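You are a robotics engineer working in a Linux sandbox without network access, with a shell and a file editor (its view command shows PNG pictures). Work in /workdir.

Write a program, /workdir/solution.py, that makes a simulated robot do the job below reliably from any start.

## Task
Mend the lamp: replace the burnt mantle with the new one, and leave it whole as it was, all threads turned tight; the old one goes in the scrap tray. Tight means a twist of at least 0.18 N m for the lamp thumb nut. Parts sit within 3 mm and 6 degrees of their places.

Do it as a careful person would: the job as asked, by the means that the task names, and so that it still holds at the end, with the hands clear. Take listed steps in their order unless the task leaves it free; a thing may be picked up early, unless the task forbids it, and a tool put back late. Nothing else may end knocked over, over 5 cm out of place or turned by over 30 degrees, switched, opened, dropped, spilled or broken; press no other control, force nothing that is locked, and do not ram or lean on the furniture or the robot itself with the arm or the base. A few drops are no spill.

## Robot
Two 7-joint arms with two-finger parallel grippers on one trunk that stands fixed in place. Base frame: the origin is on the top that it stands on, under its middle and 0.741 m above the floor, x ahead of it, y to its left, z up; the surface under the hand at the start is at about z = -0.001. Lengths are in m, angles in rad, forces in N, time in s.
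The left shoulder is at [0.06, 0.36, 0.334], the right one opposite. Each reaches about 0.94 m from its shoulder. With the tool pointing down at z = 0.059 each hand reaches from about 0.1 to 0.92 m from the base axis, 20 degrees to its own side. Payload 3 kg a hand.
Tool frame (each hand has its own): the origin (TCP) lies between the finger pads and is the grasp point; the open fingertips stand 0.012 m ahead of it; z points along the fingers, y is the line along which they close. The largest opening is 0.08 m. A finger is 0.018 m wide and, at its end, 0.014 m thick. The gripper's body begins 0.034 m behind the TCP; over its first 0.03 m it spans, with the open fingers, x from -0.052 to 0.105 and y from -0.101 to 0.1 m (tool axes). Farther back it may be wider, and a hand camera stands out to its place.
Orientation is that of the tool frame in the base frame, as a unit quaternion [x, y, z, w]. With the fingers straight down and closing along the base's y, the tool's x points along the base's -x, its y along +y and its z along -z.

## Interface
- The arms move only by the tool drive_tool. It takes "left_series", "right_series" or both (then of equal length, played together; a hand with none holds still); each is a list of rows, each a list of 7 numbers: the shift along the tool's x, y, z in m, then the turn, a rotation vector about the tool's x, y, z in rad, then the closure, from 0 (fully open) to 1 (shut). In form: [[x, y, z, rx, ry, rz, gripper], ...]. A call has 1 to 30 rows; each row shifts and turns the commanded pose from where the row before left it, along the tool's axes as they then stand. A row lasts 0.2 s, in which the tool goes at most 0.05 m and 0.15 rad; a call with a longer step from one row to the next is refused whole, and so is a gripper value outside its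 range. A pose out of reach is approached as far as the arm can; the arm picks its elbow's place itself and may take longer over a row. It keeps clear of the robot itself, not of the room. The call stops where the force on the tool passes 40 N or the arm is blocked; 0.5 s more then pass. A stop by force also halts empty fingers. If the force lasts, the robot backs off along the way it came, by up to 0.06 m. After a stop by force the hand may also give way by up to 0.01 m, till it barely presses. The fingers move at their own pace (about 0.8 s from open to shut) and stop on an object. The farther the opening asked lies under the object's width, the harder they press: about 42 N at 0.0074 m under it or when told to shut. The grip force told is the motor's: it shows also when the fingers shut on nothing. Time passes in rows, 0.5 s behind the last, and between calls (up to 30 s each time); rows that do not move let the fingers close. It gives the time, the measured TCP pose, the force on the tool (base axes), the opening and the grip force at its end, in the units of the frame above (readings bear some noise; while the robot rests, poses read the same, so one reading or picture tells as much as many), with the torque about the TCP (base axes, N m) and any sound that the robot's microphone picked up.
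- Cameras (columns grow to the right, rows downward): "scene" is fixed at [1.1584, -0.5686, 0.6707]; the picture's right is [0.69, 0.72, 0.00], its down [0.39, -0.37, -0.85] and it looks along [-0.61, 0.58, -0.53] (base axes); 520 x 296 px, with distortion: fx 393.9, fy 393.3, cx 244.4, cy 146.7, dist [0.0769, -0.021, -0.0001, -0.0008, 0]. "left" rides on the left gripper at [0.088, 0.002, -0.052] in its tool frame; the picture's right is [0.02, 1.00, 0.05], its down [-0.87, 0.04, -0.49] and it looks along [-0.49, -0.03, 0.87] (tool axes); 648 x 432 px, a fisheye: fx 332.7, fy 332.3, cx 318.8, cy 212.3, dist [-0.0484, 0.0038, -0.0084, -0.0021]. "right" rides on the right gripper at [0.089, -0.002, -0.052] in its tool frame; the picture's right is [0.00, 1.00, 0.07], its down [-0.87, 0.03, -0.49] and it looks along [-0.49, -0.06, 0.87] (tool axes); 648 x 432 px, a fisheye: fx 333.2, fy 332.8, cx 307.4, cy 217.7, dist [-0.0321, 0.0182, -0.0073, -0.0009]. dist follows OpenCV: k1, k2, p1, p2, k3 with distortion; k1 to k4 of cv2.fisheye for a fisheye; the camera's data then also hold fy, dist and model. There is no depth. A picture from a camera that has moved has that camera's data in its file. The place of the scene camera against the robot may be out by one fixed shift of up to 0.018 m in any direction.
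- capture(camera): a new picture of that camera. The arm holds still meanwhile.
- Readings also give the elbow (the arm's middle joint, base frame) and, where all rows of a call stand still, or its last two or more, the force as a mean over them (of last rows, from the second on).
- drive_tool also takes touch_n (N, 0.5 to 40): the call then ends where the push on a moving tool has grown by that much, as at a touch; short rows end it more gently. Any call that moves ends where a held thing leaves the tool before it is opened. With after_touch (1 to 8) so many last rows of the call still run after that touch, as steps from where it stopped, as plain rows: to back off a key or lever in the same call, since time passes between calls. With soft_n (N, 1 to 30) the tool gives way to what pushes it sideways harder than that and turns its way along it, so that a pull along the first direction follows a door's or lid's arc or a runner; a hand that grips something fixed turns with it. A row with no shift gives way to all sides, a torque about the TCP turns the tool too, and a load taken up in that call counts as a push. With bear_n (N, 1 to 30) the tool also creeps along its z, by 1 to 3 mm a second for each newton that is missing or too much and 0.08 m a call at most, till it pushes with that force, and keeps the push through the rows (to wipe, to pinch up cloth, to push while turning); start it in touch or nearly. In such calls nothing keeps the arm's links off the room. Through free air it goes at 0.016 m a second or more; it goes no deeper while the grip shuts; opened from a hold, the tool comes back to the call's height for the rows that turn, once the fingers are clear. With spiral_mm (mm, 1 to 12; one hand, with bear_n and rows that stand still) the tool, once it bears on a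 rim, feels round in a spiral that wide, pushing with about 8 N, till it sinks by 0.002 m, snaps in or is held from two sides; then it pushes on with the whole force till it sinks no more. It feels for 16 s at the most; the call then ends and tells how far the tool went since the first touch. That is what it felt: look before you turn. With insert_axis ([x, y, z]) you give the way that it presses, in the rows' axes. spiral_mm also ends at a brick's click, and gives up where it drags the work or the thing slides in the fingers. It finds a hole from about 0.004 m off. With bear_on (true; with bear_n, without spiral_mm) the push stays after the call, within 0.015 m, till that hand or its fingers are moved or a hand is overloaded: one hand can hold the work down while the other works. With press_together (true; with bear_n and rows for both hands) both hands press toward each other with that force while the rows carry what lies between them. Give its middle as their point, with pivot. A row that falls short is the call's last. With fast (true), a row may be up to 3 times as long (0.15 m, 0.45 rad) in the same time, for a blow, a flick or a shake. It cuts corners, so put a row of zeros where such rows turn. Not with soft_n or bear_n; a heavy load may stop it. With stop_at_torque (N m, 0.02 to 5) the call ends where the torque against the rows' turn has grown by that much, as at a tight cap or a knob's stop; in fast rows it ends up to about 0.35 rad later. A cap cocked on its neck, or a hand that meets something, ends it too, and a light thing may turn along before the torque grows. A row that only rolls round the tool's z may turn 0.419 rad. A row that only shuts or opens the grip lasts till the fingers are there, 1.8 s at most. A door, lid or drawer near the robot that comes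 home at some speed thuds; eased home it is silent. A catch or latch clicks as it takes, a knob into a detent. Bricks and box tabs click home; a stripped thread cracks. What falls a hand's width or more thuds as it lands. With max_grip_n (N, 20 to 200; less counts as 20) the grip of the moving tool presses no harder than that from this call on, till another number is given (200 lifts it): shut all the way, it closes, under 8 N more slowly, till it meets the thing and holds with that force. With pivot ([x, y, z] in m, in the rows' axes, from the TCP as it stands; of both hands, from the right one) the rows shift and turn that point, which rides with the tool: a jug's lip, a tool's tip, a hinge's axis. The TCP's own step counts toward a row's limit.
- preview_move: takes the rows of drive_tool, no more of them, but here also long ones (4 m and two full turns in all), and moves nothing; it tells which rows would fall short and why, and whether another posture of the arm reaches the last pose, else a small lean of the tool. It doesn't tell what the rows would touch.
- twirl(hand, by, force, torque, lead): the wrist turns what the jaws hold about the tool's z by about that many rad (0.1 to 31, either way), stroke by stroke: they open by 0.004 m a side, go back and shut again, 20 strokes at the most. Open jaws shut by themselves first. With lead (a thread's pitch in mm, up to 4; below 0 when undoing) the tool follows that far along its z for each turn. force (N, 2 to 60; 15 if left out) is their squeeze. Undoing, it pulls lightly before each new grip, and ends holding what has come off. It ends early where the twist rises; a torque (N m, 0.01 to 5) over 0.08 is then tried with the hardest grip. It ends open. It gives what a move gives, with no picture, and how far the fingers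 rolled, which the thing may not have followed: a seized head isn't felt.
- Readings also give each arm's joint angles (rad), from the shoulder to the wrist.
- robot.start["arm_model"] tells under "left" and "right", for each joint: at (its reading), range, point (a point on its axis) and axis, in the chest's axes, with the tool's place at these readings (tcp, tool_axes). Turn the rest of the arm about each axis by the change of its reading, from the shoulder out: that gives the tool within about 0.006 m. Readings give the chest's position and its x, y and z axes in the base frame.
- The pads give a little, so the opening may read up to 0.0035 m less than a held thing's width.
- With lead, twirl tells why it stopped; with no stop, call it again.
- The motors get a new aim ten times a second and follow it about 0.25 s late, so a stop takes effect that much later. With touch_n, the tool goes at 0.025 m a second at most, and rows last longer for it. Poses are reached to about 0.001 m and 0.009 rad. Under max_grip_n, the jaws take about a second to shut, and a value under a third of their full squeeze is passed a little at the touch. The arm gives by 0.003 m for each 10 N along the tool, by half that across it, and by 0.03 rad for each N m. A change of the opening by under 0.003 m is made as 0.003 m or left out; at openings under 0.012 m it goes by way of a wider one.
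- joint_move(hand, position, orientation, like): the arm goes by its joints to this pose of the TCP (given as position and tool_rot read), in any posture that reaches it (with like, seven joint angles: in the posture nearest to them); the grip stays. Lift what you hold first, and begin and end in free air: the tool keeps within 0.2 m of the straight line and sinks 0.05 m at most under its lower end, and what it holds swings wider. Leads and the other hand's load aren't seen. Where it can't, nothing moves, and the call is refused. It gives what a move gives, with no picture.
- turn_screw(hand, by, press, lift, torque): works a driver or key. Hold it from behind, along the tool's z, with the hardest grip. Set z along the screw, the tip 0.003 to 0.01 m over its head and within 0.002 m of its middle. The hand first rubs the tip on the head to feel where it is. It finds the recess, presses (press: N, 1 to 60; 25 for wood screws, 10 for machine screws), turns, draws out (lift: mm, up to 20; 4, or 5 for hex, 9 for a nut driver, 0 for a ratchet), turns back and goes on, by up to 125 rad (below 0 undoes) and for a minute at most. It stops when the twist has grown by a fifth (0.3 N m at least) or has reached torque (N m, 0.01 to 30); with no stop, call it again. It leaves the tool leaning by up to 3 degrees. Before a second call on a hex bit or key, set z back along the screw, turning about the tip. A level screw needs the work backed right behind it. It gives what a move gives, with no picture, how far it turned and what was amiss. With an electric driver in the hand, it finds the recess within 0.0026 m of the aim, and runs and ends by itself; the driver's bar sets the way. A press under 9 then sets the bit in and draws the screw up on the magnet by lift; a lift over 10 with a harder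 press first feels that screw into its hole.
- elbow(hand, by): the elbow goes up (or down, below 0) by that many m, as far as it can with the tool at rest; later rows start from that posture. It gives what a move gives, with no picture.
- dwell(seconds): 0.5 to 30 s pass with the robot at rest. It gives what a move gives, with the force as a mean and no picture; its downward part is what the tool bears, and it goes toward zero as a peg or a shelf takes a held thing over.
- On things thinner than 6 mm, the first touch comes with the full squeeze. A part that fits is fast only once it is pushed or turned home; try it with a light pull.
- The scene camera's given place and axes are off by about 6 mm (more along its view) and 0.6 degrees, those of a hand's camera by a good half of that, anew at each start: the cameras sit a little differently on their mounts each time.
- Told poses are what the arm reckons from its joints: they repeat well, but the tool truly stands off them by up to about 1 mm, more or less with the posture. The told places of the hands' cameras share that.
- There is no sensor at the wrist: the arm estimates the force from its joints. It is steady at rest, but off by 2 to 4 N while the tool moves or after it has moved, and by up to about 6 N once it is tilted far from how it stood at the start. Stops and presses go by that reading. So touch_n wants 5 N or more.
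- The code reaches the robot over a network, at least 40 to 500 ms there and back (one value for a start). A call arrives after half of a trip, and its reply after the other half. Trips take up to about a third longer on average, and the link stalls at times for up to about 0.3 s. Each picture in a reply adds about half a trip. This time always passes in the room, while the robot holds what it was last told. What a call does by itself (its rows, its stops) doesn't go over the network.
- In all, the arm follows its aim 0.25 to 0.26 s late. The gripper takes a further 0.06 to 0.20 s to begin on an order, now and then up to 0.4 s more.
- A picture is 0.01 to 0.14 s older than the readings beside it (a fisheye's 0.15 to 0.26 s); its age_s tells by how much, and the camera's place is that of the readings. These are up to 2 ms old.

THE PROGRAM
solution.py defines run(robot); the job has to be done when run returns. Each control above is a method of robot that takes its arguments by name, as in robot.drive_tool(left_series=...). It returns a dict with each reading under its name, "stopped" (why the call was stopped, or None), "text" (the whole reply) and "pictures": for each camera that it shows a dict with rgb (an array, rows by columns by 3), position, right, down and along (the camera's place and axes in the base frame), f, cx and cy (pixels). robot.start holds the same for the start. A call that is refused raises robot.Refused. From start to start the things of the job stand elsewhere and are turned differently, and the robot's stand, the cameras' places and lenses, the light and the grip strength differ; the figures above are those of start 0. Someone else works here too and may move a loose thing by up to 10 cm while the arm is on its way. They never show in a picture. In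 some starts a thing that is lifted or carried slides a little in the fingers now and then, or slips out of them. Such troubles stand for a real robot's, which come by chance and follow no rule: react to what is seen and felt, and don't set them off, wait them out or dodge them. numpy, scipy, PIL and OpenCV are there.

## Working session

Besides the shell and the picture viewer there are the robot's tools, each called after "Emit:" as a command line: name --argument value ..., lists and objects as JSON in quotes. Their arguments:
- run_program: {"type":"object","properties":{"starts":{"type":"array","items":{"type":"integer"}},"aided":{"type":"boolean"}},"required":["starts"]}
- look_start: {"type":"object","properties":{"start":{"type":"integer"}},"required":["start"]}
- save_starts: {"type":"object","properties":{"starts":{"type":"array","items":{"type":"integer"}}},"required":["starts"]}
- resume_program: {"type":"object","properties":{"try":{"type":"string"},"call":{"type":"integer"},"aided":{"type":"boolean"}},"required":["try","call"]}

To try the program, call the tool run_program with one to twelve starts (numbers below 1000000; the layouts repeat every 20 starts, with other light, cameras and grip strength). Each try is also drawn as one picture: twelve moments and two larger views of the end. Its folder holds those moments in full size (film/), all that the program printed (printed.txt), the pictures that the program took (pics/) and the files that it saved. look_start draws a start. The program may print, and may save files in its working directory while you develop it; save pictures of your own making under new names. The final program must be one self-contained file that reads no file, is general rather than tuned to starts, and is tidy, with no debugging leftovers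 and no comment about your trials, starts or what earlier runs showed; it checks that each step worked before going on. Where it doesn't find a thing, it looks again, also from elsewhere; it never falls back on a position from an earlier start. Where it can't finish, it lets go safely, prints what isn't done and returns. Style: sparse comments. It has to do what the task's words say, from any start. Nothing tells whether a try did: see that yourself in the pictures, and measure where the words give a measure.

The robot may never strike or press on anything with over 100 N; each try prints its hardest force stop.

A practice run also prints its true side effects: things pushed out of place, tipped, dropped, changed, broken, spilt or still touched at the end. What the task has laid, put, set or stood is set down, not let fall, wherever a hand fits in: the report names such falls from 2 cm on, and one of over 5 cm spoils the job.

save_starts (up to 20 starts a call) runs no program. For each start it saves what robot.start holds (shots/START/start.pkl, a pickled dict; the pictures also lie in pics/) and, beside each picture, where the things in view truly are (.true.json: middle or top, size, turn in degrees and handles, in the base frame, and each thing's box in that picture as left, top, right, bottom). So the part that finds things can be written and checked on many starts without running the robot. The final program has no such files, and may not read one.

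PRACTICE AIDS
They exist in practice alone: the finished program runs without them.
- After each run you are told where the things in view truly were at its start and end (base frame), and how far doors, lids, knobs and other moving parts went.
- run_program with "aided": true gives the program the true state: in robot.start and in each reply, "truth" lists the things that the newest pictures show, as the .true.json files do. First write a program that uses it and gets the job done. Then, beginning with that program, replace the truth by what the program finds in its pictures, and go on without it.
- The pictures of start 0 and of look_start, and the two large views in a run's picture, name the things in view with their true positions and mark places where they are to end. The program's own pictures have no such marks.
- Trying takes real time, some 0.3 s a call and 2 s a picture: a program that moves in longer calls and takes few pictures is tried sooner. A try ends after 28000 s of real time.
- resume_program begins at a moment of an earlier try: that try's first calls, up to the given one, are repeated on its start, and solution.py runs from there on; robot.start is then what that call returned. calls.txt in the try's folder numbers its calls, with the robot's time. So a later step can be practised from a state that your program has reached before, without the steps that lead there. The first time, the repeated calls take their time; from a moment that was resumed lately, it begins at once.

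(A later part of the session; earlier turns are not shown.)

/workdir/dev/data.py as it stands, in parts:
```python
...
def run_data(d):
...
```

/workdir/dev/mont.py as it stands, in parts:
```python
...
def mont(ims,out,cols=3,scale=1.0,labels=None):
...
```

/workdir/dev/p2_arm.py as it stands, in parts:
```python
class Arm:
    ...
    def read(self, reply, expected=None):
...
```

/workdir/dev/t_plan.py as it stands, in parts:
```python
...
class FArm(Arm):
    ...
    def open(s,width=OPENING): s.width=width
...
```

```bash
cd /workdir/dev && cat p7_job.py
```

```text
# ---------------------------------------------------------------- the job

class Dropped(Exception):
    """The fingers have lost their part."""


class Job:
    HOVER = 0.05
    SEARCH = [0 * UP] + [0.0008 * ring * heading(2 * np.pi * i / (6 * ring))
                         for ring in (1, 2, 3) for i in range(6 * ring)]

    def __init__(self, robot):
        self.robot = robot
        self.arms = [Arm(robot, "left"), Arm(robot, "right")]
        self.bench = Bench()
        self.eyes = Eyes(robot, self.bench)
        self.held = self.grip = None
        self.home = None

    # -- moving about

    def obstacles(self, *but):
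        return self.bench.obstacles(*but) + [arm.body() for arm in self.arms if arm is not self.arm]

    def options(self, part, foot, lift=HOVER, grip=None, arm=None):
        arm, grip = arm or self.arm, grip or self.bench.grip_of(part)
        return Options(arm, [upright_pose(grip, foot, yaw) for yaw in arm.yaws(foot)], lift,
                       self.bench.opening(part), self.bench.ground())

    def clear_of_rod(self, part):
        return self.bench.scale * (ROD_TOP - part.seat) + 0.03

    def lamp_options(self, part, shift=0.0, **how):
        return self.options(part, self.bench.seat(part) + shift, self.clear_of_rod(part), **how)

    def pick_options(self, part, arm=None):
        arm, bench = arm or self.arm, self.bench
        foot = bench.loose[part].foot
        grid = np.array(list(itertools.product(arm.yaws(foot), (0, 0.3, SLANT - 0.2, SLANT, SLANT + 0.2))))
        options = Options(arm, [upright_pose(bench.grip_of(part, lean), foot, yaw) for yaw, lean in grid],
                          self.HOVER, bench.opening(part), bench.ground())
        options.effort += 15 * np.abs(grid[:, 1] - part.lean)
        return options

    def tray_options(self, lean=SLANT, arm=None):
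        arm = arm or self.arm
        middle = self.bench.on_table(self.bench.tray.middle) + 0.035 * UP
        nearer = -heading(arm.kin.bearing(middle))
        grid = np.array(list(itertools.product((0, 0.02), arm.yaws(middle, 0.25), (0, 0.3, 0.55, 0.8, 1.1),
                                               (-0.6, -0.3, 0, 0.3, 0.6))))
        poses = [Pose(middle + d * nearer, yaw, [aside, lean - tip, 0]) for d, yaw, tip, aside in grid]
        options = Options(arm, poses, self.HOVER, self.bench.opening(BURNT), self.bench.ground())
        options.effort += 50 * grid[:, 0] + 4 * norm(grid[:, 2:])
        return options

    def travel(self, goal):
        arm, bench = self.arm, self.bench
        for _ in range(3):
            load = bench.bulk(self.held, self.grip) if self.held else None
            way, gap = arm.route(goal, self.obstacles() + bench.ground(), load)
            note("travel", goal.p, "yaw %.2f" % goal.yaw, "gap %.3f" % gap, len(way))  # DEV
            if gap < -0.003:
                raise Failed("there is no clear way for the arm")
            for pose, posture in way:
                stopped = arm.swing(pose, posture)
                self.check_hold()
                if stopped or np.abs(arm.joints - posture).max() > 0.3:
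                    note("   ASTRAY", arm.pose.p, arm.joints, posture, stopped)  # DEV
                    break
            if arm.is_at(goal, 0.005):
                return
        raise Failed("the arm does not get through")

    def touch_down(self, goal, enough=1.0):
        """Lower until something is met; gives how far above the goal that was."""
        arm = self.arm
        for _ in range(8):
            arm.move(goal.raised(-0.005), step=0.002, touch_n=5)
            short = arm.pose.p[2] - goal.p[2]
            note("   touch %.1f mm" % (1e3 * short), 1e3 * (arm.pose.p - goal.p)[:2], arm.force, arm.width)  # DEV
            if short < enough:
                break
            rest = arm.force[2]
            arm.move(goal.raised(short - 0.003))
            note("   nudge %.1f mm" % (1e3 * (arm.pose.p - goal.p)[2]), arm.force)  # DEV
            if arm.force[2] > rest + 4:
                break
        return short

    def check_hold(self):
        if self.held and self.arm.width < 0.4 * self.held.width:
            raise Dropped

    def take(self, part, grip, squeeze=20):
        self.arm.shut(squeeze)
        note("   take", part.name, self.arm.width, self.arm.force)  # DEV
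        if abs(self.arm.width - self.bench.scale * part.width) > 0.004:
            self.arm.open(self.bench.opening(part))
            return False
        self.held, self.grip = part, grip
        self.bench.loose.pop(part, None)
        return True

    def let_go(self, rise=HOVER):
        self.arm.open(self.arm.width + 0.014)
        self.held = self.grip = None
        self.arm.move(self.arm.aim.raised(rise), step=0.02)

    # -- looking

    def look(self, tag):
        return self.eyes.capture(self.arm, self.held, self.grip, tag)

    def look_in_hand(self, tag):
        view = self.look(tag)
        self.check_hold()
        self.grip = self.eyes.held(view, self.held, self.grip)
        return view

    def survey(self):
        views = self.eyes.first_views(self.arms)
        for arm in self.arms:
            side = np.sign(arm.kin.shoulder[1])
            arm.move(Pose(at_height(arm.aim.p, 0.47), arm.aim.yaw),
                     Pose([0.52, 0.26 * side, 0.47], -side * np.pi / 2))
        views += [self.eyes.capture(arm, None, None, "survey") for arm in self.arms]
        for arm in self.arms:
            arm.move(arm.aim.shifted([-0.12, 0.1 * np.sign(arm.kin.shoulder[1]), 0]))
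        views += [self.eyes.capture(arm, None, None, "survey") for arm in self.arms]
        self.eyes.survey(views)

    def plan(self):
        """Choose the hand, and where the lamp should stand so as not to be in its way."""
        bench = self.bench
        shifts = np.array([0 * UP] + [r * heading(a * np.pi / 6) for r in (0.06, 0.11, 0.16) for a in range(12)])
        others = bench.obstacles("lamp")
        room = np.minimum(clearance((bench.lamp + shifts + 0.02 * UP)[:, None], 0.11, others),
                          bench.table.inside(bench.lamp + shifts) - 0.08)
        plans = []
        for arm in self.arms:
            fetching = self.pick_options(FRESH, arm)
            scrapping = self.tray_options(arm=arm)
            costs = np.array([
                fetching.costs(bench.obstacles("lamp", FRESH) + bench.lamp_bulk(bench.lamp + s)).min()
                + scrapping.costs(bench.obstacles("lamp", "tray") + bench.lamp_bulk(bench.lamp + s)).min()
                + (10 + 10 * norm(s) + 1e3 * (r < 0) if s.any() else 0) for s, r in zip(shifts, room)])
            for i in np.argsort(costs)[:3]:
                at_lamp = sum(self.lamp_options(part, shifts[i], arm=arm).costs(others).min() for part in (NUT, BURNT))
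                plans.append((costs[i] + 2 * at_lamp, arm, shifts[i]))
                note("plan", arm.hand, shifts[i], "%.1f %.1f" % (costs[i], at_lamp))  # DEV
        _, self.arm, shift = min(plans, key=lambda plan: plan[0])
        idle = self.arms[self.arm is self.arms[0]]
        parked = idle.aim.raised(0.15)
        idle.swing(parked, idle.kin.postures([parked])[0][0])
        return shift

    def study_lamp(self):
        views = []
        yaws = np.linspace(*self.winding_room(), 4)
        for yaw in sorted(yaws, reverse=self.arm.aim.yaw > yaws.mean()):
            self.travel(self.at_nut(yaw).raised(0.045))
            views.append(self.look("study"))
            self.eyes.lamp(views[-1])
        slanted = self.options(GLOBE, self.bench.seat(NUT), 0)
        self.travel(slanted.best(self.obstacles("lamp")).pose)
        views.append(self.look("study slant"))
        self.eyes.calibrate(views)

    # -- the nut

    def at_nut(self, yaw):
        return upright_pose(self.bench.grip_of(NUT), self.bench.seat(NUT), yaw)

    def winding_room(self):
        """The widest range of yaws through which the hand can turn on the nut."""
        options = self.lamp_options(NUT)
        gaps = options.gaps(self.obstacles("lamp"))
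        easy = options.effort < options.effort.min() + 0.6
        runs, _ = ndimage.label(easy & (gaps >= min(0.02, gaps[easy].max() - 0.005)))
        widest = runs == 1 + np.argmax(np.bincount(runs)[1:])
        yaws = np.array([pose.yaw for pose in options.poses])[widest]
        return yaws.min(), yaws.max()

    def over_lamp(self, pose_at):
        """Hover over the lamp until it is seen to be under the hand."""
        for _ in range(4):
            goal = pose_at()
            self.travel(goal)
            if not self.held:
                self.arm.open()
            view = self.look_in_hand("over lamp") if self.held else self.look("over lamp")
            self.eyes.lamp(view)
            if norm(pose_at().p - goal.p) < 0.006:
                return
        raise Failed("the lamp does not stay put")

    def reach_nut(self, yaw):
        self.over_lamp(lambda: self.at_nut(np.mean(self.winding_room())).raised(0.04))
        self.arm.roll(self.arm.aim.yaw - yaw, 0.41)
        self.arm.move(self.at_nut(yaw), step=0.015)
        self.arm.settle(self.at_nut(yaw))

    def rewind(self, yaw):
        self.arm.open(self.bench.scale * NUT.width + 0.012)
        self.held = None
        self.arm.roll(self.arm.aim.yaw - yaw, 0.41)
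        self.arm.settle(self.at_nut(yaw), 0.0006)

    def carry_lamp(self, foot):
        arm, bench = self.arm, self.bench
        self.reach_nut(np.mean(self.winding_room()))
        if not self.take(NUT, bench.grip_of(NUT), 200):
            raise Failed("the lamp could not be gripped")
        goal = arm.aim.shifted(foot - bench.lamp)
        stopped = arm.move(arm.aim.raised(0.008), goal.raised(0.008), step=0.008)
        note("carried", stopped, arm.force, arm.width)  # DEV
        arm.move(goal, step=0.002)
        arm.settle(goal)
        self.let_go()
        bench.lamp = foot
        self.eyes.lamp(self.look("lamp carried"))

    def comes_away(self):
        arm = self.arm
        start, rest = arm.aim, arm.force[2]
        for rise in (0.003, 0.006):
            arm.move(start.raised(rise))
            note("   pull %.1f" % (1e3 * (arm.pose.p[2] - start.p[2])), rest, arm.force)  # DEV
            if arm.force[2] < rest / 2 - 4.5:
                arm.move(start)
                return False
        return True

    def undo_nut(self):
        arm, bench = self.arm, self.bench
        low, high = self.winding_room()
        lead = PITCH / (2 * np.pi)
        self.reach_nut(low)
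        self.take(NUT, bench.grip_of(NUT), 200)
        self.look("nut gripped")
        arm.drive([arm.aim] * 3, bear_n=12)
        arm.roll(-0.7, 0.1, bear_n=12)
        note("   loosened", arm.pose.p, arm.force, arm.torque)  # DEV
        self.look("nut loosened")  # DEV
        while bench.slack < 0.006 or not self.comes_away():
            if bench.slack > 0.015:
                raise Failed("the nut does not come off")
            self.rewind(low)
            self.take(NUT, bench.grip_of(NUT))
            stopped = arm.roll(low - high, 0.41, lead * (low - high))
            bench.slack += lead * (high - low)
            note("   stroke %.2f" % (high - low), arm.pose.p, arm.force, arm.torque, arm.joints, stopped)  # DEV
            self.look("nut stroke")  # DEV
        bench.fitted.remove(NUT)
        arm.move(arm.aim.raised(0.035), step=0.01)
        self.eyes.lamp(self.look_in_hand("lifted"))

    def screw_nut(self):
        arm, bench = self.arm, self.bench
        low, high = self.winding_room()
        lead = PITCH / (2 * np.pi)
        bench.slack = 0.0082 * bench.scale
        self.slide_on(high, 0.0012)
        self.look("nut on rod")  # DEV
        bench.fitted.append(NUT)
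        left = 0.006 / lead
        while left > 0.5:
            angle = min(left, high - low)
            stopped = arm.roll(angle, 0.41, lead * angle)
            bench.slack -= lead * angle
            left -= angle
            note("   stroke %.2f" % angle, arm.pose.p, arm.force, arm.torque, stopped)  # DEV
            self.look("nut stroke")  # DEV
            self.rewind(high)
            if left > 0.5:
                self.take(NUT, bench.grip_of(NUT))
        self.look("nut nearly down")
        stops = 0
        for _ in range(8):
            self.take(NUT, bench.grip_of(NUT), 200)
            arm.drive([arm.aim] * 3, bear_n=12)
            rest = arm.torque[2]
            stopped = arm.roll(min(high - low, 3.0), 0.1, bear_n=12, stop_at_torque=0.3)
            note("   tighten %.2f" % (high - arm.pose.yaw), arm.pose.p, arm.force, rest, arm.torque, stopped)  # DEV
            bench.slack = max(0, bench.slack - lead * (high - arm.pose.yaw))
            stops = stops + 1 if stopped else 0
            self.look("tighten")
            if stops == 2:
                break
            self.rewind(high)
        self.let_go()
        self.eyes.lamp(self.look("done"))

    # -- picking and placing

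    def take_off(self, part):
        arm, bench = self.arm, self.bench
        grip = bench.grip_of(part)
        yaw = self.lamp_options(part).best(self.obstacles("lamp")).pose.yaw
        lift = self.clear_of_rod(part)
        hover = bench.scale * (ROD_TOP - part.seat - part.height + part.depth) + 0.03
        self.over_lamp(lambda: upright_pose(grip, bench.seat(part), yaw).raised(hover))
        goal = upright_pose(grip, bench.seat(part), yaw)
        arm.move(goal, step=0.015)
        arm.settle(goal)
        if not self.take(part, grip):
            raise Failed(f"the {part.name} could not be gripped")
        bench.fitted.remove(part)
        stopped = arm.move(goal.raised(lift), step=0.008)
        note("   lifted", stopped, arm.force, arm.width)  # DEV
        self.eyes.lamp(self.look_in_hand("lifted"))

    def free_spot(self, part, grip, kept):
        """A place on the table for a part, out of the way of the moves in `kept`."""
        bench = self.bench
        spots = bench.lamp + np.array([r * heading(a) for r in np.arange(0.13, 0.45, 0.025)
                                       for a in np.arange(0, 2 * np.pi, 0.025 / r)])
        radius = bench.scale * part.radius
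        column = spots[:, None] + np.array([[0.005], [bench.scale * part.height]]) * UP
        obstacles = self.obstacles()
        reach = norm((spots - self.arm.kin.shoulder)[:, :2])
        costs = crowding(clearance(column, radius + 0.02, obstacles)) + crowding(clearance(column, radius, kept)) \
            + ((radius + 0.1 - bench.table.inside(spots)).clip(0) / 0.04) ** 4 \
            + 4 * norm(spots - bench.lamp) + ((np.abs(reach - 0.53) - 0.12).clip(0) / 0.08) ** 2
        tried = []
        for _ in range(6):
            i = np.argmin(costs)
            choice = self.options(part, spots[i], grip=grip).best(obstacles)
            tried.append((costs[i] + choice.cost, spots[i], choice))
            costs[norm(spots - spots[i]) < 0.05] = np.inf
        note("   spot", part.name, [(np.round(c, 1).item(), np.round(ch.cost, 1).item()) for c, _, ch in tried])  # DEV
        return min(tried, key=lambda t: t[0])[1:]

    def ways_to_keep(self):
        bench = self.bench
        kept = [self.lamp_options(BURNT).best(self.obstacles("lamp")).sweep]
        if FRESH in bench.loose:
            kept.append(self.pick_options(FRESH).best(self.obstacles(FRESH)).sweep)
        if BURNT in bench.fitted:
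            kept.append(self.tray_options().best(self.obstacles("tray")).sweep)
        if GLOBE in bench.fitted:
            foot, choice = self.free_spot(GLOBE, bench.grip_of(GLOBE), kept)
            kept += [choice.sweep, bench.bulk(GLOBE, Place(foot))]
        return kept

    def set_aside(self):
        part = self.held
        foot, choice = self.free_spot(part, self.grip, self.ways_to_keep())
        self.travel(choice.pose.raised(self.HOVER))
        self.look_in_hand("over spot")
        goal = upright_pose(self.grip, foot, choice.pose.yaw)
        self.arm.move(goal.raised(0.008), step=0.02)
        self.touch_down(goal)
        self.let_go()
        self.bench.loose[part] = Place(foot)
        self.eyes.part(self.look("set down"), part)

    def scrap(self):
        for _ in range(4):
            before = self.bench.tray.middle
            goal = self.tray_options(between(self.grip.axis, -UP)[1]).best(self.obstacles("tray")).pose
            self.travel(goal.raised(self.HOVER))
            self.eyes.tray(self.look_in_hand("over tray"))
            if norm(self.bench.tray.middle - before) < 0.008:
                break
        self.arm.move(goal.raised(0.02), step=0.015)
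        self.touch_down(goal.raised(-0.012))
        self.let_go()
        self.look("scrapped")

    def pick_up(self, part):
        arm, bench = self.arm, self.bench
        for _ in range(5):
            place = bench.loose[part]
            if place.axis[2] < 0.9:
                raise Failed(f"the {part.name} lies on its side")
            goal = self.pick_options(part).best(self.obstacles(part)).pose
            arm.open(bench.opening(part))
            self.travel(goal.raised(self.HOVER))
            self.eyes.part(self.look("over part"), part)
            if norm(bench.loose[part].foot - place.foot) > 0.01:
                continue
            goal = goal.shifted(bench.loose[part].foot - place.foot)
            arm.move(goal.raised(0.04), goal, step=0.015)
            arm.settle(goal)
            self.look("at part")  # DEV
            if self.take(part, bench.loose[part].seen_from(goal)):
                arm.move(goal.raised(self.HOVER), step=0.015)
                self.look_in_hand("picked")
                return
            arm.move(goal.raised(self.HOVER), step=0.015)
        raise Failed(f"the {part.name} could not be picked up")

    def slide_on(self, yaw, enough):
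        """Lower the held part over the rod, feeling round where it does not go on."""
        arm, bench, part = self.arm, self.bench, self.held
        free = bench.scale * (ROD_TOP - part.seat) - bench.slack * (part is NUT)
        self.over_lamp(lambda: upright_pose(self.grip, bench.seat(part), yaw).raised(free + 0.02))
        goal = upright_pose(self.grip, bench.seat(part), yaw)
        height = free + 0.003
        for offset in self.SEARCH:
            arm.move(goal.shifted(offset).raised(height), step=0.01)
            arm.settle(goal.shifted(offset).raised(height))
            short = self.touch_down(goal.shifted(offset), enough)
            self.check_hold()
            if short < enough:
                return
            height = short + 0.003
            arm.move(arm.aim.raised(0.003))
        raise Failed(f"the {part.name} does not go on")

    def put_on(self):
        part, bench = self.held, self.bench
        options = self.lamp_options(part, grip=self.grip)
        self.slide_on(options.best(self.obstacles("lamp")).pose.yaw, 0.003)
        self.let_go(bench.scale * (ROD_TOP - part.seat - part.height + part.depth) + 0.03)
        bench.fitted.append(part)
        self.eyes.lamp(self.look("put on"))

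    def transfer(self, part, fetch, deliver):
        for _ in range(4):
            try:
                fetch()
                return deliver()
            except Dropped:
                self.held = self.grip = None
                self.arm.open()
                self.eyes.search(self, part)
                fetch = lambda: self.take_off(part) if part in self.bench.fitted else self.pick_up(part)
        raise Failed(f"the {part.name} keeps slipping")

    def run(self):
        bench = self.bench
        self.survey()
        shift = self.plan()
        self.study_lamp()
        home = bench.lamp
        if shift.any():
            self.carry_lamp(home + shift)
        self.transfer(NUT, self.undo_nut, self.set_aside)
        for part in (HOOD, GLOBE):
            self.transfer(part, lambda: self.take_off(part), self.set_aside)
        self.transfer(BURNT, lambda: self.take_off(BURNT), self.scrap)
        for part in (FRESH, GLOBE, HOOD):
            self.transfer(part, lambda: self.pick_up(part), self.put_on)
        self.transfer(NUT, lambda: self.pick_up(NUT), self.screw_nut)
        if shift.any():
            self.carry_lamp(home)
        self.arm.move(self.arm.aim.raised(0.15))


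def run(robot):
    try:
        Job(robot).run()
    except Failed as why:
        print("Not done:", why)
```

```bash
cd /workdir/dev && cat data.py vis.py ed.py t5.py t3.py mont.py util.py t_plan.py; ls ../runs | tail -40; ls ../runs/014_start139; ls ../shots
```

```text
import os,glob,json,pickle,types,sys,time
exec(''.join(open('/workdir/dev/'+f).read() for f in sorted(os.listdir('/workdir/dev')) if f[0]=='p' and f[1].isdigit()))
from util import poly,circ; from mont import mont; from cam import load
np.set_printoptions(precision=2,suppress=True,linewidth=200)
def note(*a): pass
def run_data(d):
    d='/workdir/runs/'+d if not d.startswith('/') else d
    L=pickle.load(open(d+'/log.pkl','rb')); S=pickle.load(open(d+'/start.pkl','rb'))
    fs=sorted([f for f in glob.glob(d+'/pics/*.png') if not os.path.basename(f).startswith('000')],key=lambda f:int(os.path.basename(f).split('_')[0]))
    i=0
    for e in L:
        while not fs[i].endswith(e['hand']+'.png'): i+=1
        e['file']=fs[i]; i+=1
    return S,L
NS=types.SimpleNamespace
def view_of(e):
    return View(load(e['file']),NS(hand=e['hand'],pose=Pose.of(e['p'],e['R'],e['yaw']),width=e['width']))
def start_views(S):
    return [View(S['pictures']['scene'])]+[View(S['pictures'][h],Arm(NS(start=S),h)) for h in ('left','right')]
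def bgr(v): return np.uint8(v.rgb[:,:,::-1]).copy()
exec(open('/workdir/dev/data.py').read())
PARTS={p.name:p for p in (NUT,HOOD,GLOBE,BURNT,FRESH)}
TRUE = {"thumb nut": "lamp thumb nut", "hood": "lamp hood", "globe": "lamp globe", "burnt mantle": "burnt mantle", "new mantle": "new mantle"}
def true_lamp(T):
    L=T['paraffin lamp']; s=(T['lamp hood']['foot_top_z'][1]+L['foot_top_z'][1]+T['lamp globe']['foot_top_z'][1]-3*L['foot_top_z'][0])/(0.1729+ROD_TOP+0.1469)
    return at_height(T['lamp hood']['centre'],L['foot_top_z'][0]),s
def draw(v,solids,hiders=(),k=3,size=None,snap=0):
    O=[Outline(v,s,[*solids,*hiders]) for s in solids]; P=np.vstack([o.pixels for o in O])
    if not len(P): P=np.array([[320,216]])
    c=(P.min(0)+P.max(0))/2; size=size or max(60,np.ptp(P,axis=0).max()+20); k=450/size
    M=np.array([[k,0,225-k*c[0]],[0,k,225-k*c[1]]])
    im=cv2.warpAffine(np.uint8(255*(bgr(v)/255)**0.7),M,(450,450),flags=cv2.INTER_CUBIC)
    for p in P: cv2.circle(im,tuple(np.int32(np.round((M@[*p,1])*16))),14,(0,0,255),-1,cv2.LINE_AA,4)
    return im
FULL=sorted(glob.glob('/workdir/runs/014*')); ALL=sorted(glob.glob('/workdir/runs/01[34]*'))
import re
def rep(f, old, new, n=1):
    s=open(f).read(); assert s.count(old)>=1, ('missing', old[:60]); assert n!=1 or s.count(old)==1, ('many',old[:60])
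    open(f,'w').write(s.replace(old,new))
def fun(f, name, new):
    """replace def/class `name` (any indentation) by new text"""
    s=open(f).read()
    ms=list(re.finditer(r'^( *)(def|class) %s\b'%name,s,re.M)); assert len(ms)==1,(name,len(ms)); m=ms[0]
    ind=len(m.group(1)); e=re.search(r'\n+(?= {0,%d}[^ \n])'%ind,s[m.end():]); end=m.end()+e.start() if e else len(s.rstrip('\n'))
    if new is None: open(f,'w').write(s[:m.start()].rstrip('\n')+s[end:])
    else: open(f,'w').write(s[:m.start()]+new.strip('\n')+s[end:])
exec(open('vis.py').read())
G=pickle.load(open('gold.pkl','rb'))
SC=[]
def note(*a):
    if 'sight' in a[0]: SC.append(a[0][-2:])
for d in ALL[int(sys.argv[1])::2]:
    S,L=run_data(d); T=L[3]['all']; foot,s=true_lamp(T); V=start_views(S)+[view_of(e) for e in L[:4]]; t0=time.time(); SC.clear()
    b=Bench(); E=Eyes(None,b); E.spot_lamp(V)
    for v in V[1:]: E.sight_lamp(v)
    E.calibrate(); out='%s %+.3f'%(np.round(1e3*(b.lamp-foot),1),b.scale-s)
    for v in V[1:]: v.correct(E.mounts[v.hand])
    F=T['leaflet']; W=F['size'][0]; y=np.radians(F['yaw']); front=at_height(F['centre'],foot[2])-0.229*W*heading(y+np.pi/2); B=leaflet_blocks(front,y,W)[0]
    ok=E.spot_leaflet(V); cs=lambda B:B.middle+grid((-1,1),(-1,1),[0])*B.half@B.axes.T
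    out+=' F%d %s'%(ok,np.round(1e3*np.abs((cs(b.leaflet[0])-cs(B))@B.axes).max(0))); ok=E.tray(V[1:]); out+=' T%d %.0f'%(ok,1e3*norm(b.tray.middle[:2]-T['scrap']['top'][:2]))
    t1=time.time()
    for e in L[4:9]:
        v=view_of(e); v.correct(E.mounts[v.hand]); E.sight_lamp(v); E.calibrate()
    gap=T['lamp thumb nut']['foot_top_z'][0]-T['lamp hood']['foot_top_z'][1]
    out+=' | %s %+.3f slack %.1f/%.0f'%(np.round(1e3*(b.lamp-foot),1),b.scale-s,1e3*b.fitted[NUT][2],1e3*gap)
    if d[-3:] in G: out+=' %s'%np.round(1e3*(E.mounts[v.hand]-G[d[-3:]])[:3],1)
    print(d[-3:],out,' '.join(SC),'%.0f %.0f'%(t1-t0,time.time()-t1),flush=True)
    E.sightings=[]; pickle.dump((b.__dict__,E.mounts),open('/tmp/c_%s.pkl'%d[-3:],'wb'))
exec(open('vis.py').read())
def spots(step,z,yaws=(0,),sizes=(1,)): return grid(np.arange(0,1.0,step),np.arange(-0.5,0.5,step),[z],yaws,sizes)
for d in ALL[int(sys.argv[1])::2]:
    S,L=run_data(d); T=L[3]['all']; foot,s=true_lamp(T); V=start_views(S)+[view_of(e) for e in L[:4]]; t0=time.time()
    [v.colours for v in V]; t1=time.time()
    R=locate(V,BLUE,np.hstack([ring_pairs(0.147,0.031,0.05),ring_pairs(0.04,0.044,0.066)]),spots(0.015,-0.005,sizes=(1.07,)),(0.015,0.015,0,0,0.05),3)
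    out='L %s s%+.2f %.1f/%.1f'%(np.round(1e3*(R[0][1][:2]-foot[:2])),R[0][1][4]-s,R[0][0],max([0]+[r[0] for r in R if norm(r[1][:2]-foot[:2])>0.03])); t2=time.time()
    R=locate(V[1:],RED,frame_pairs(TRAY,(0.005,0.018),3)+2*TRAY[2]*UP,spots(0.02,foot[2],np.arange(4)*np.pi/4),(0.02,0.02,0,0.6,0),2)
    out+=' T %s %+.0f %.1f'%(np.round(1e3*(R[0][1][:2]-T['scrap']['top'][:2])),(np.degrees(R[0][1][3])-T['scrap']['yaw']+90)%180-90,R[0][0]); t3=time.time()
    F=T['leaflet']; W=F['size'][0]; y=np.radians(F['yaw']); front=at_height(F['centre'],foot[2])-0.229*W*heading(y+np.pi/2)
    M=spin([np.pi/3,0,0]); G=spots(0.04,foot[2],np.arange(24)*np.pi/12,(0.425,)); G=G[((G[:,:3]-foot)*heading(G[:,3]+np.pi/2)).sum(1)>0.05]
    R=locate(V,PAPER,(frame_pairs(np.array([0.5,0.365,0]),(0.015,0.05,0.12),5)+[0,0.365,0])@M.T,G,(0.04,0.04,0,0.26,0.03),3,M[:,2]); b=R[0][1]
    out+=' F %s %+.1f w%+.0f %.1f'%(np.round(1e3*(b[:3]-front)@spin(y*UP))[:2],np.degrees(wrap(b[3]-y)),1e3*(b[4]-W),R[0][0]); t4=time.time()
    m=T['new mantle']['centre'][:2]
    R=locate(V[1:],PALE,ring_pairs(0.036,0.007,0.024,8),spots(0.006,foot[2],sizes=(s,)),(0.006,0.006,0,0,0),4)
    out+=' M '+' '.join('%.0f:%.1f'%(1e3*norm(r[1][:2]-m),r[0]) for r in R)
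    print(d[-3:],out,np.round(np.diff([t0,t1,t2,t3,t4,time.time()]),1),flush=True)
import sys,cv2,numpy as np
def mont(ims,out,cols=3,scale=1.0,labels=None):
    ims=[cv2.resize(i,None,fx=scale,fy=scale,interpolation=cv2.INTER_CUBIC if scale>1 else cv2.INTER_AREA) for i in ims]
    h=max(i.shape[0] for i in ims);w=max(i.shape[1] for i in ims)
    rows=(len(ims)+cols-1)//cols
    M=np.zeros((rows*h,cols*w,3),np.uint8)
    for k,i in enumerate(ims):
        r,c=divmod(k,cols);M[r*h:r*h+i.shape[0],c*w:c*w+i.shape[1]]=i
        if labels: cv2.putText(M,str(labels[k]),(c*w+3,r*h+14),0,0.45,(0,255,255),1)
    cv2.imwrite(out,M)
if __name__=='__main__':
    out,cols,scale,flip=sys.argv[1],int(sys.argv[2]),float(sys.argv[3]),int(sys.argv[4])
    ims=[cv2.imread(f) for f in sys.argv[5:]]
    if flip: ims=[i[::-1,::-1] for i in ims]
    mont(ims,out,cols,scale,[f.split('/')[-1] for f in sys.argv[5:]])
import json,pickle,numpy as np,cv2
from mont import mont
def start(s):
    T={}
    for c in ['scene','left','right']:
        for t in json.load(open(f'/workdir/shots/{s}/pics/000_{c}.true.json'))['things']: T[t['name']]=t
    return pickle.load(open(f'/workdir/shots/{s}/start.pkl','rb')),T
def poly(im,cam,P,col=(0,255,255),closed=True,k=1):
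    P=np.array(P,float); n=len(P)
    for i in range(n if closed else n-1):
        uv=(cam.project(np.linspace(P[i],P[(i+1)%n],12))+.5)*k-.5
        cv2.polylines(im,[np.round(np.clip(uv,-5000,5000)*16).astype(np.int32)],False,col,1,cv2.LINE_AA,4)
def circ(c,r,n=24):
    a=np.linspace(0,2*np.pi,n,endpoint=False); return np.array(c)+r*np.c_[np.cos(a),np.sin(a),0*a]
exec(open("data.py").read())
exec(open('x_log.py').read().split('_run = run')[0]+open('x_aided.py').read())
np.set_printoptions(precision=2)
os.chdir('/tmp')
class FArm(Arm):
    def set(s,pose,q): s.joints=q; s.pose=s.aim=pose
    def swing(s,pose,q): NOW[0]+=1.1+np.abs(q-s.joints).max()/0.7; s.set(pose,q)
    def drive(s,poses,**k):
        for p in poses[::3]+poses[-1:]: s.set(p,s.kin.approach(s.joints[None],p.p[None],p.R[None],2)[0][0])
    def open(s,width=OPENING): s.width=width
    def shut(s,squeeze=20): pass
class FEyes(Eyes):
    def capture(s,*a): return None
    def lamp(s,v): pass
    def held(s,v,p,g): return g
class FJob(Job):
    def take(s,part,grip,squeeze=20): s.arm.width=s.bench.scale*part.width; return Job.take(s,part,grip)
    def touch_down(s,goal,enough=1): s.arm.move(goal); return 0
    def comes_away(s): return True
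    def survey(s): pass
Arm=FArm; Eyes=FEyes
OUT=[]
def note(*a):
    if a[0]=='travel': OUT.append('%.0f/%d'%(1e3*float(a[3].split()[1]),a[4]))
    if a[0]=='   spot' : OUT.append('%s%.0f'%(a[1][0],min(a[2])[0]))
for d in sys.argv[1:]:
    S,L=run_data(d); t0=time.time(); NOW[0]=0; OUT.clear()
    J=FJob(types.SimpleNamespace(start=S)); J.eyes.T=L[3]['all']; J.eyes.survey([view_of(e) for e in L[:4]]); J.eyes.part=lambda *a:None
    for a,e in zip(J.arms,L[2:4]): a.set(Pose.of(e['p'],e['R'],e['yaw']),e['q'])
    pl=J.plan
    def plan(): r=pl(); OUT.append('%s %s'%(J.arm.hand,r[:2])); return r
    J.plan=plan
    try: J.run()
    except Failed as e: OUT.append('FAILED %s'%e)
    print(d.split('_')[-1],'t%.0f cpu%.0f'%(NOW[0],time.time()-t0),' '.join(OUT),flush=True)
002_start0
003_start0
005_start0
006_start0
007_start0
008_start0
009_start0
010_start0
011_start1
011_start17
011_start19
012_start17
013_start100
013_start101
013_start102
013_start103
013_start104
013_start105
013_start106
013_start107
013_start108
013_start109
013_start110
013_start119
014_start111
014_start112
014_start113
014_start114
014_start115
014_start116
014_start117
014_start118
014_start120
014_start127
014_start130
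014_start139
015_start120
016_start111
017_start118
calls.txt
film
film.png
log.pkl
notes.txt
pics
printed.txt
solution.py
start.pkl
0
1
10
11
12
13
14
15
16
17
18
19
2
20
21
22
23
3
30
39
4
40
5
50
59
6
7
79
8
9
```

View /workdir/start0/pics/000_scene.png

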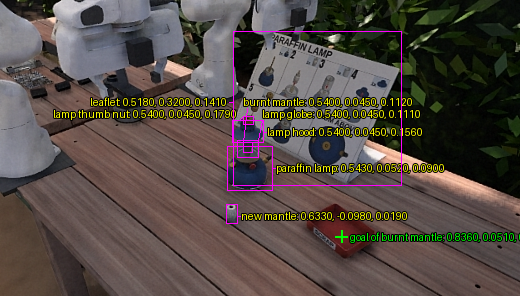

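```bash
cd /workdir/dev && ls /tmp/c_*.pkl | wc -l; cat > t6.py <<'E'
exec(open('vis.py').read())
S,L=run_data('014_start112')
for i,e in enumerate(L): print(i,e['n'],e['tag'],e['held'],e['fitted'][-1:] ,np.round(e['p'],3),round(e['width'],4))
idx=[i for i,e in enumerate(L) if 'stroke' not in e['tag'] and i>3]
mont([cv2.imread(L[i]['file']) for i in idx[:48]],'/workdir/v/a.png',7,0.42,['%d %s'%(i,L[i]['tag']) for i in idx])
E
python3 t6.py
```

```text
24
0 3 survey None ['thumb nut'] [0.52 0.26 0.47] 0.0799
1 4 survey None ['thumb nut'] [ 0.52 -0.26  0.47] 0.0799
2 7 survey None ['thumb nut'] [0.4  0.36 0.47] 0.0799
3 8 survey None ['thumb nut'] [ 0.4  -0.36  0.47] 0.0799
4 11 study None ['thumb nut'] [ 0.48 -0.04  0.25] 0.0799
5 14 study None ['thumb nut'] [ 0.48 -0.04  0.25] 0.0799
6 17 study None ['thumb nut'] [ 0.48 -0.04  0.25] 0.0799
7 20 study None ['thumb nut'] [ 0.48 -0.04  0.25] 0.0799
8 23 study slant None ['thumb nut'] [ 0.48 -0.04  0.26] 0.0799
9 26 over lamp None ['thumb nut'] [ 0.48 -0.04  0.25] 0.0799
10 33 nut gripped thumb nut ['thumb nut'] [ 0.48 -0.04  0.21] 0.0283
11 36 nut loosened thumb nut ['thumb nut'] [ 0.48 -0.04  0.21] 0.0283
12 44 nut stroke thumb nut ['thumb nut'] [ 0.48 -0.04  0.21] 0.0283
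13 50 nut stroke thumb nut ['thumb nut'] [ 0.48 -0.04  0.21] 0.0288
14 55 nut stroke thumb nut ['thumb nut'] [ 0.48 -0.04  0.21] 0.0288
15 61 nut stroke thumb nut ['thumb nut'] [ 0.48 -0.04  0.21] 0.0281
16 67 nut stroke thumb nut ['thumb nut'] [ 0.48 -0.04  0.21] 0.0286
17 73 nut stroke thumb nut ['thumb nut'] [ 0.48 -0.04  0.21] 0.0288
18 77 lifted thumb nut ['hood'] [ 0.48 -0.04  0.25] 0.0288
19 80 over spot thumb nut ['hood'] [0.35 0.15 0.06] 0.0288
20 85 set down None ['hood'] [0.35 0.15 0.06] 0.0427
21 89 over lamp None ['hood'] [ 0.48 -0.04  0.24] 0.0797
22 96 lifted hood ['globe'] [ 0.48 -0.04  0.27] 0.0403
23 99 over spot hood ['globe'] [0.2  0.14 0.08] 0.0403
24 104 set down None ['globe'] [0.2  0.14 0.08] 0.0542
25 108 over lamp None ['globe'] [ 0.48 -0.04  0.23] 0.0799
26 115 lifted globe ['burnt mantle'] [ 0.48 -0.04  0.3 ] 0.0624
27 118 over spot globe ['burnt mantle'] [0.48 0.14 0.12] 0.0624
28 123 set down None ['burnt mantle'] [0.48 0.14 0.12] 0.0758
29 127 over lamp None ['burnt mantle'] [ 0.48 -0.04  0.23] 0.0799
30 131 lifted burnt mantle [] [ 0.48 -0.04  0.27] 0.0247
31 134 over tray burnt mantle [] [ 0.21 -0.08  0.08] 0.0247
32 139 scrapped None [] [ 0.21 -0.08  0.09] 0.0386
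33 143 over part None [] [ 0.69 -0.06  0.08] 0.0478
34 148 at part None [] [ 0.69 -0.06  0.03] 0.0478
35 151 picked new mantle [] [ 0.69 -0.06  0.08] 0.0266
36 154 over lamp new mantle [] [ 0.48 -0.04  0.26] 0.0266
37 165 put on None ['new mantle'] [ 0.48 -0.04  0.23] 0.0401
38 169 over part None ['new mantle'] [0.48 0.14 0.12] 0.0799
39 173 at part None ['new mantle'] [0.48 0.14 0.07] 0.0799
40 176 picked globe ['new mantle'] [0.48 0.14 0.12] 0.0619
41 179 over lamp globe ['new mantle'] [ 0.48 -0.04  0.29] 0.0619
42 186 put on None ['globe'] [ 0.48 -0.04  0.23] 0.0758
43 190 over part None ['globe'] [0.2  0.14 0.08] 0.061
44 195 at part None ['globe'] [0.2  0.14 0.03] 0.061
45 198 picked hood ['globe'] [0.2  0.14 0.08] 0.0401
46 201 over lamp hood ['globe'] [ 0.48 -0.04  0.26] 0.0401
47 208 put on None ['hood'] [ 0.48 -0.04  0.24] 0.054
48 212 over part None ['hood'] [0.35 0.15 0.06] 0.0502
49 217 at part None ['hood'] [0.35 0.15 0.01] 0.0502
50 220 picked thumb nut ['hood'] [0.35 0.15 0.06] 0.0173
51 224 search None ['hood'] [0.4  0.36 0.62] 0.0799
52 225 search None ['hood'] [0.29 0.04 0.43] 0.0799
53 229 over part None ['hood'] [0.35 0.15 0.06] 0.049
54 234 at part None ['hood'] [0.35 0.15 0.01] 0.049
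55 237 picked thumb nut ['hood'] [0.35 0.15 0.06] 0.0278
56 240 over lamp thumb nut ['hood'] [ 0.48 -0.04  0.24] 0.0278
57 243 nut on rod thumb nut ['hood'] [ 0.48 -0.04  0.21] 0.0278
58 245 nut stroke thumb nut ['thumb nut'] [ 0.48 -0.04  0.21] 0.0278
59 251 nut stroke thumb nut ['thumb nut'] [ 0.48 -0.04  0.21] 0.0283
60 258 nut stroke thumb nut ['thumb nut'] [ 0.48 -0.04  0.21] 0.0288
61 263 nut stroke thumb nut ['thumb nut'] [ 0.48 -0.04  0.21] 0.0286
62 269 nut stroke thumb nut ['thumb nut'] [ 0.48 -0.04  0.21] 0.0278
63 275 nut stroke thumb nut ['thumb nut'] [ 0.48 -0.04  0.21] 0.0283
64 282 nut stroke thumb nut ['thumb nut'] [ 0.48 -0.04  0.21] 0.0278
65 286 nut nearly down None ['thumb nut'] [ 0.48 -0.04  0.21] 0.0408
66 290 tighten thumb nut ['thumb nut'] [ 0.48 -0.04  0.21] 0.0281
67 297 tighten thumb nut ['thumb nut'] [ 0.48 -0.04  0.21] 0.0276
68 300 done None ['thumb nut'] [ 0.48 -0.04  0.26] 0.0415
```

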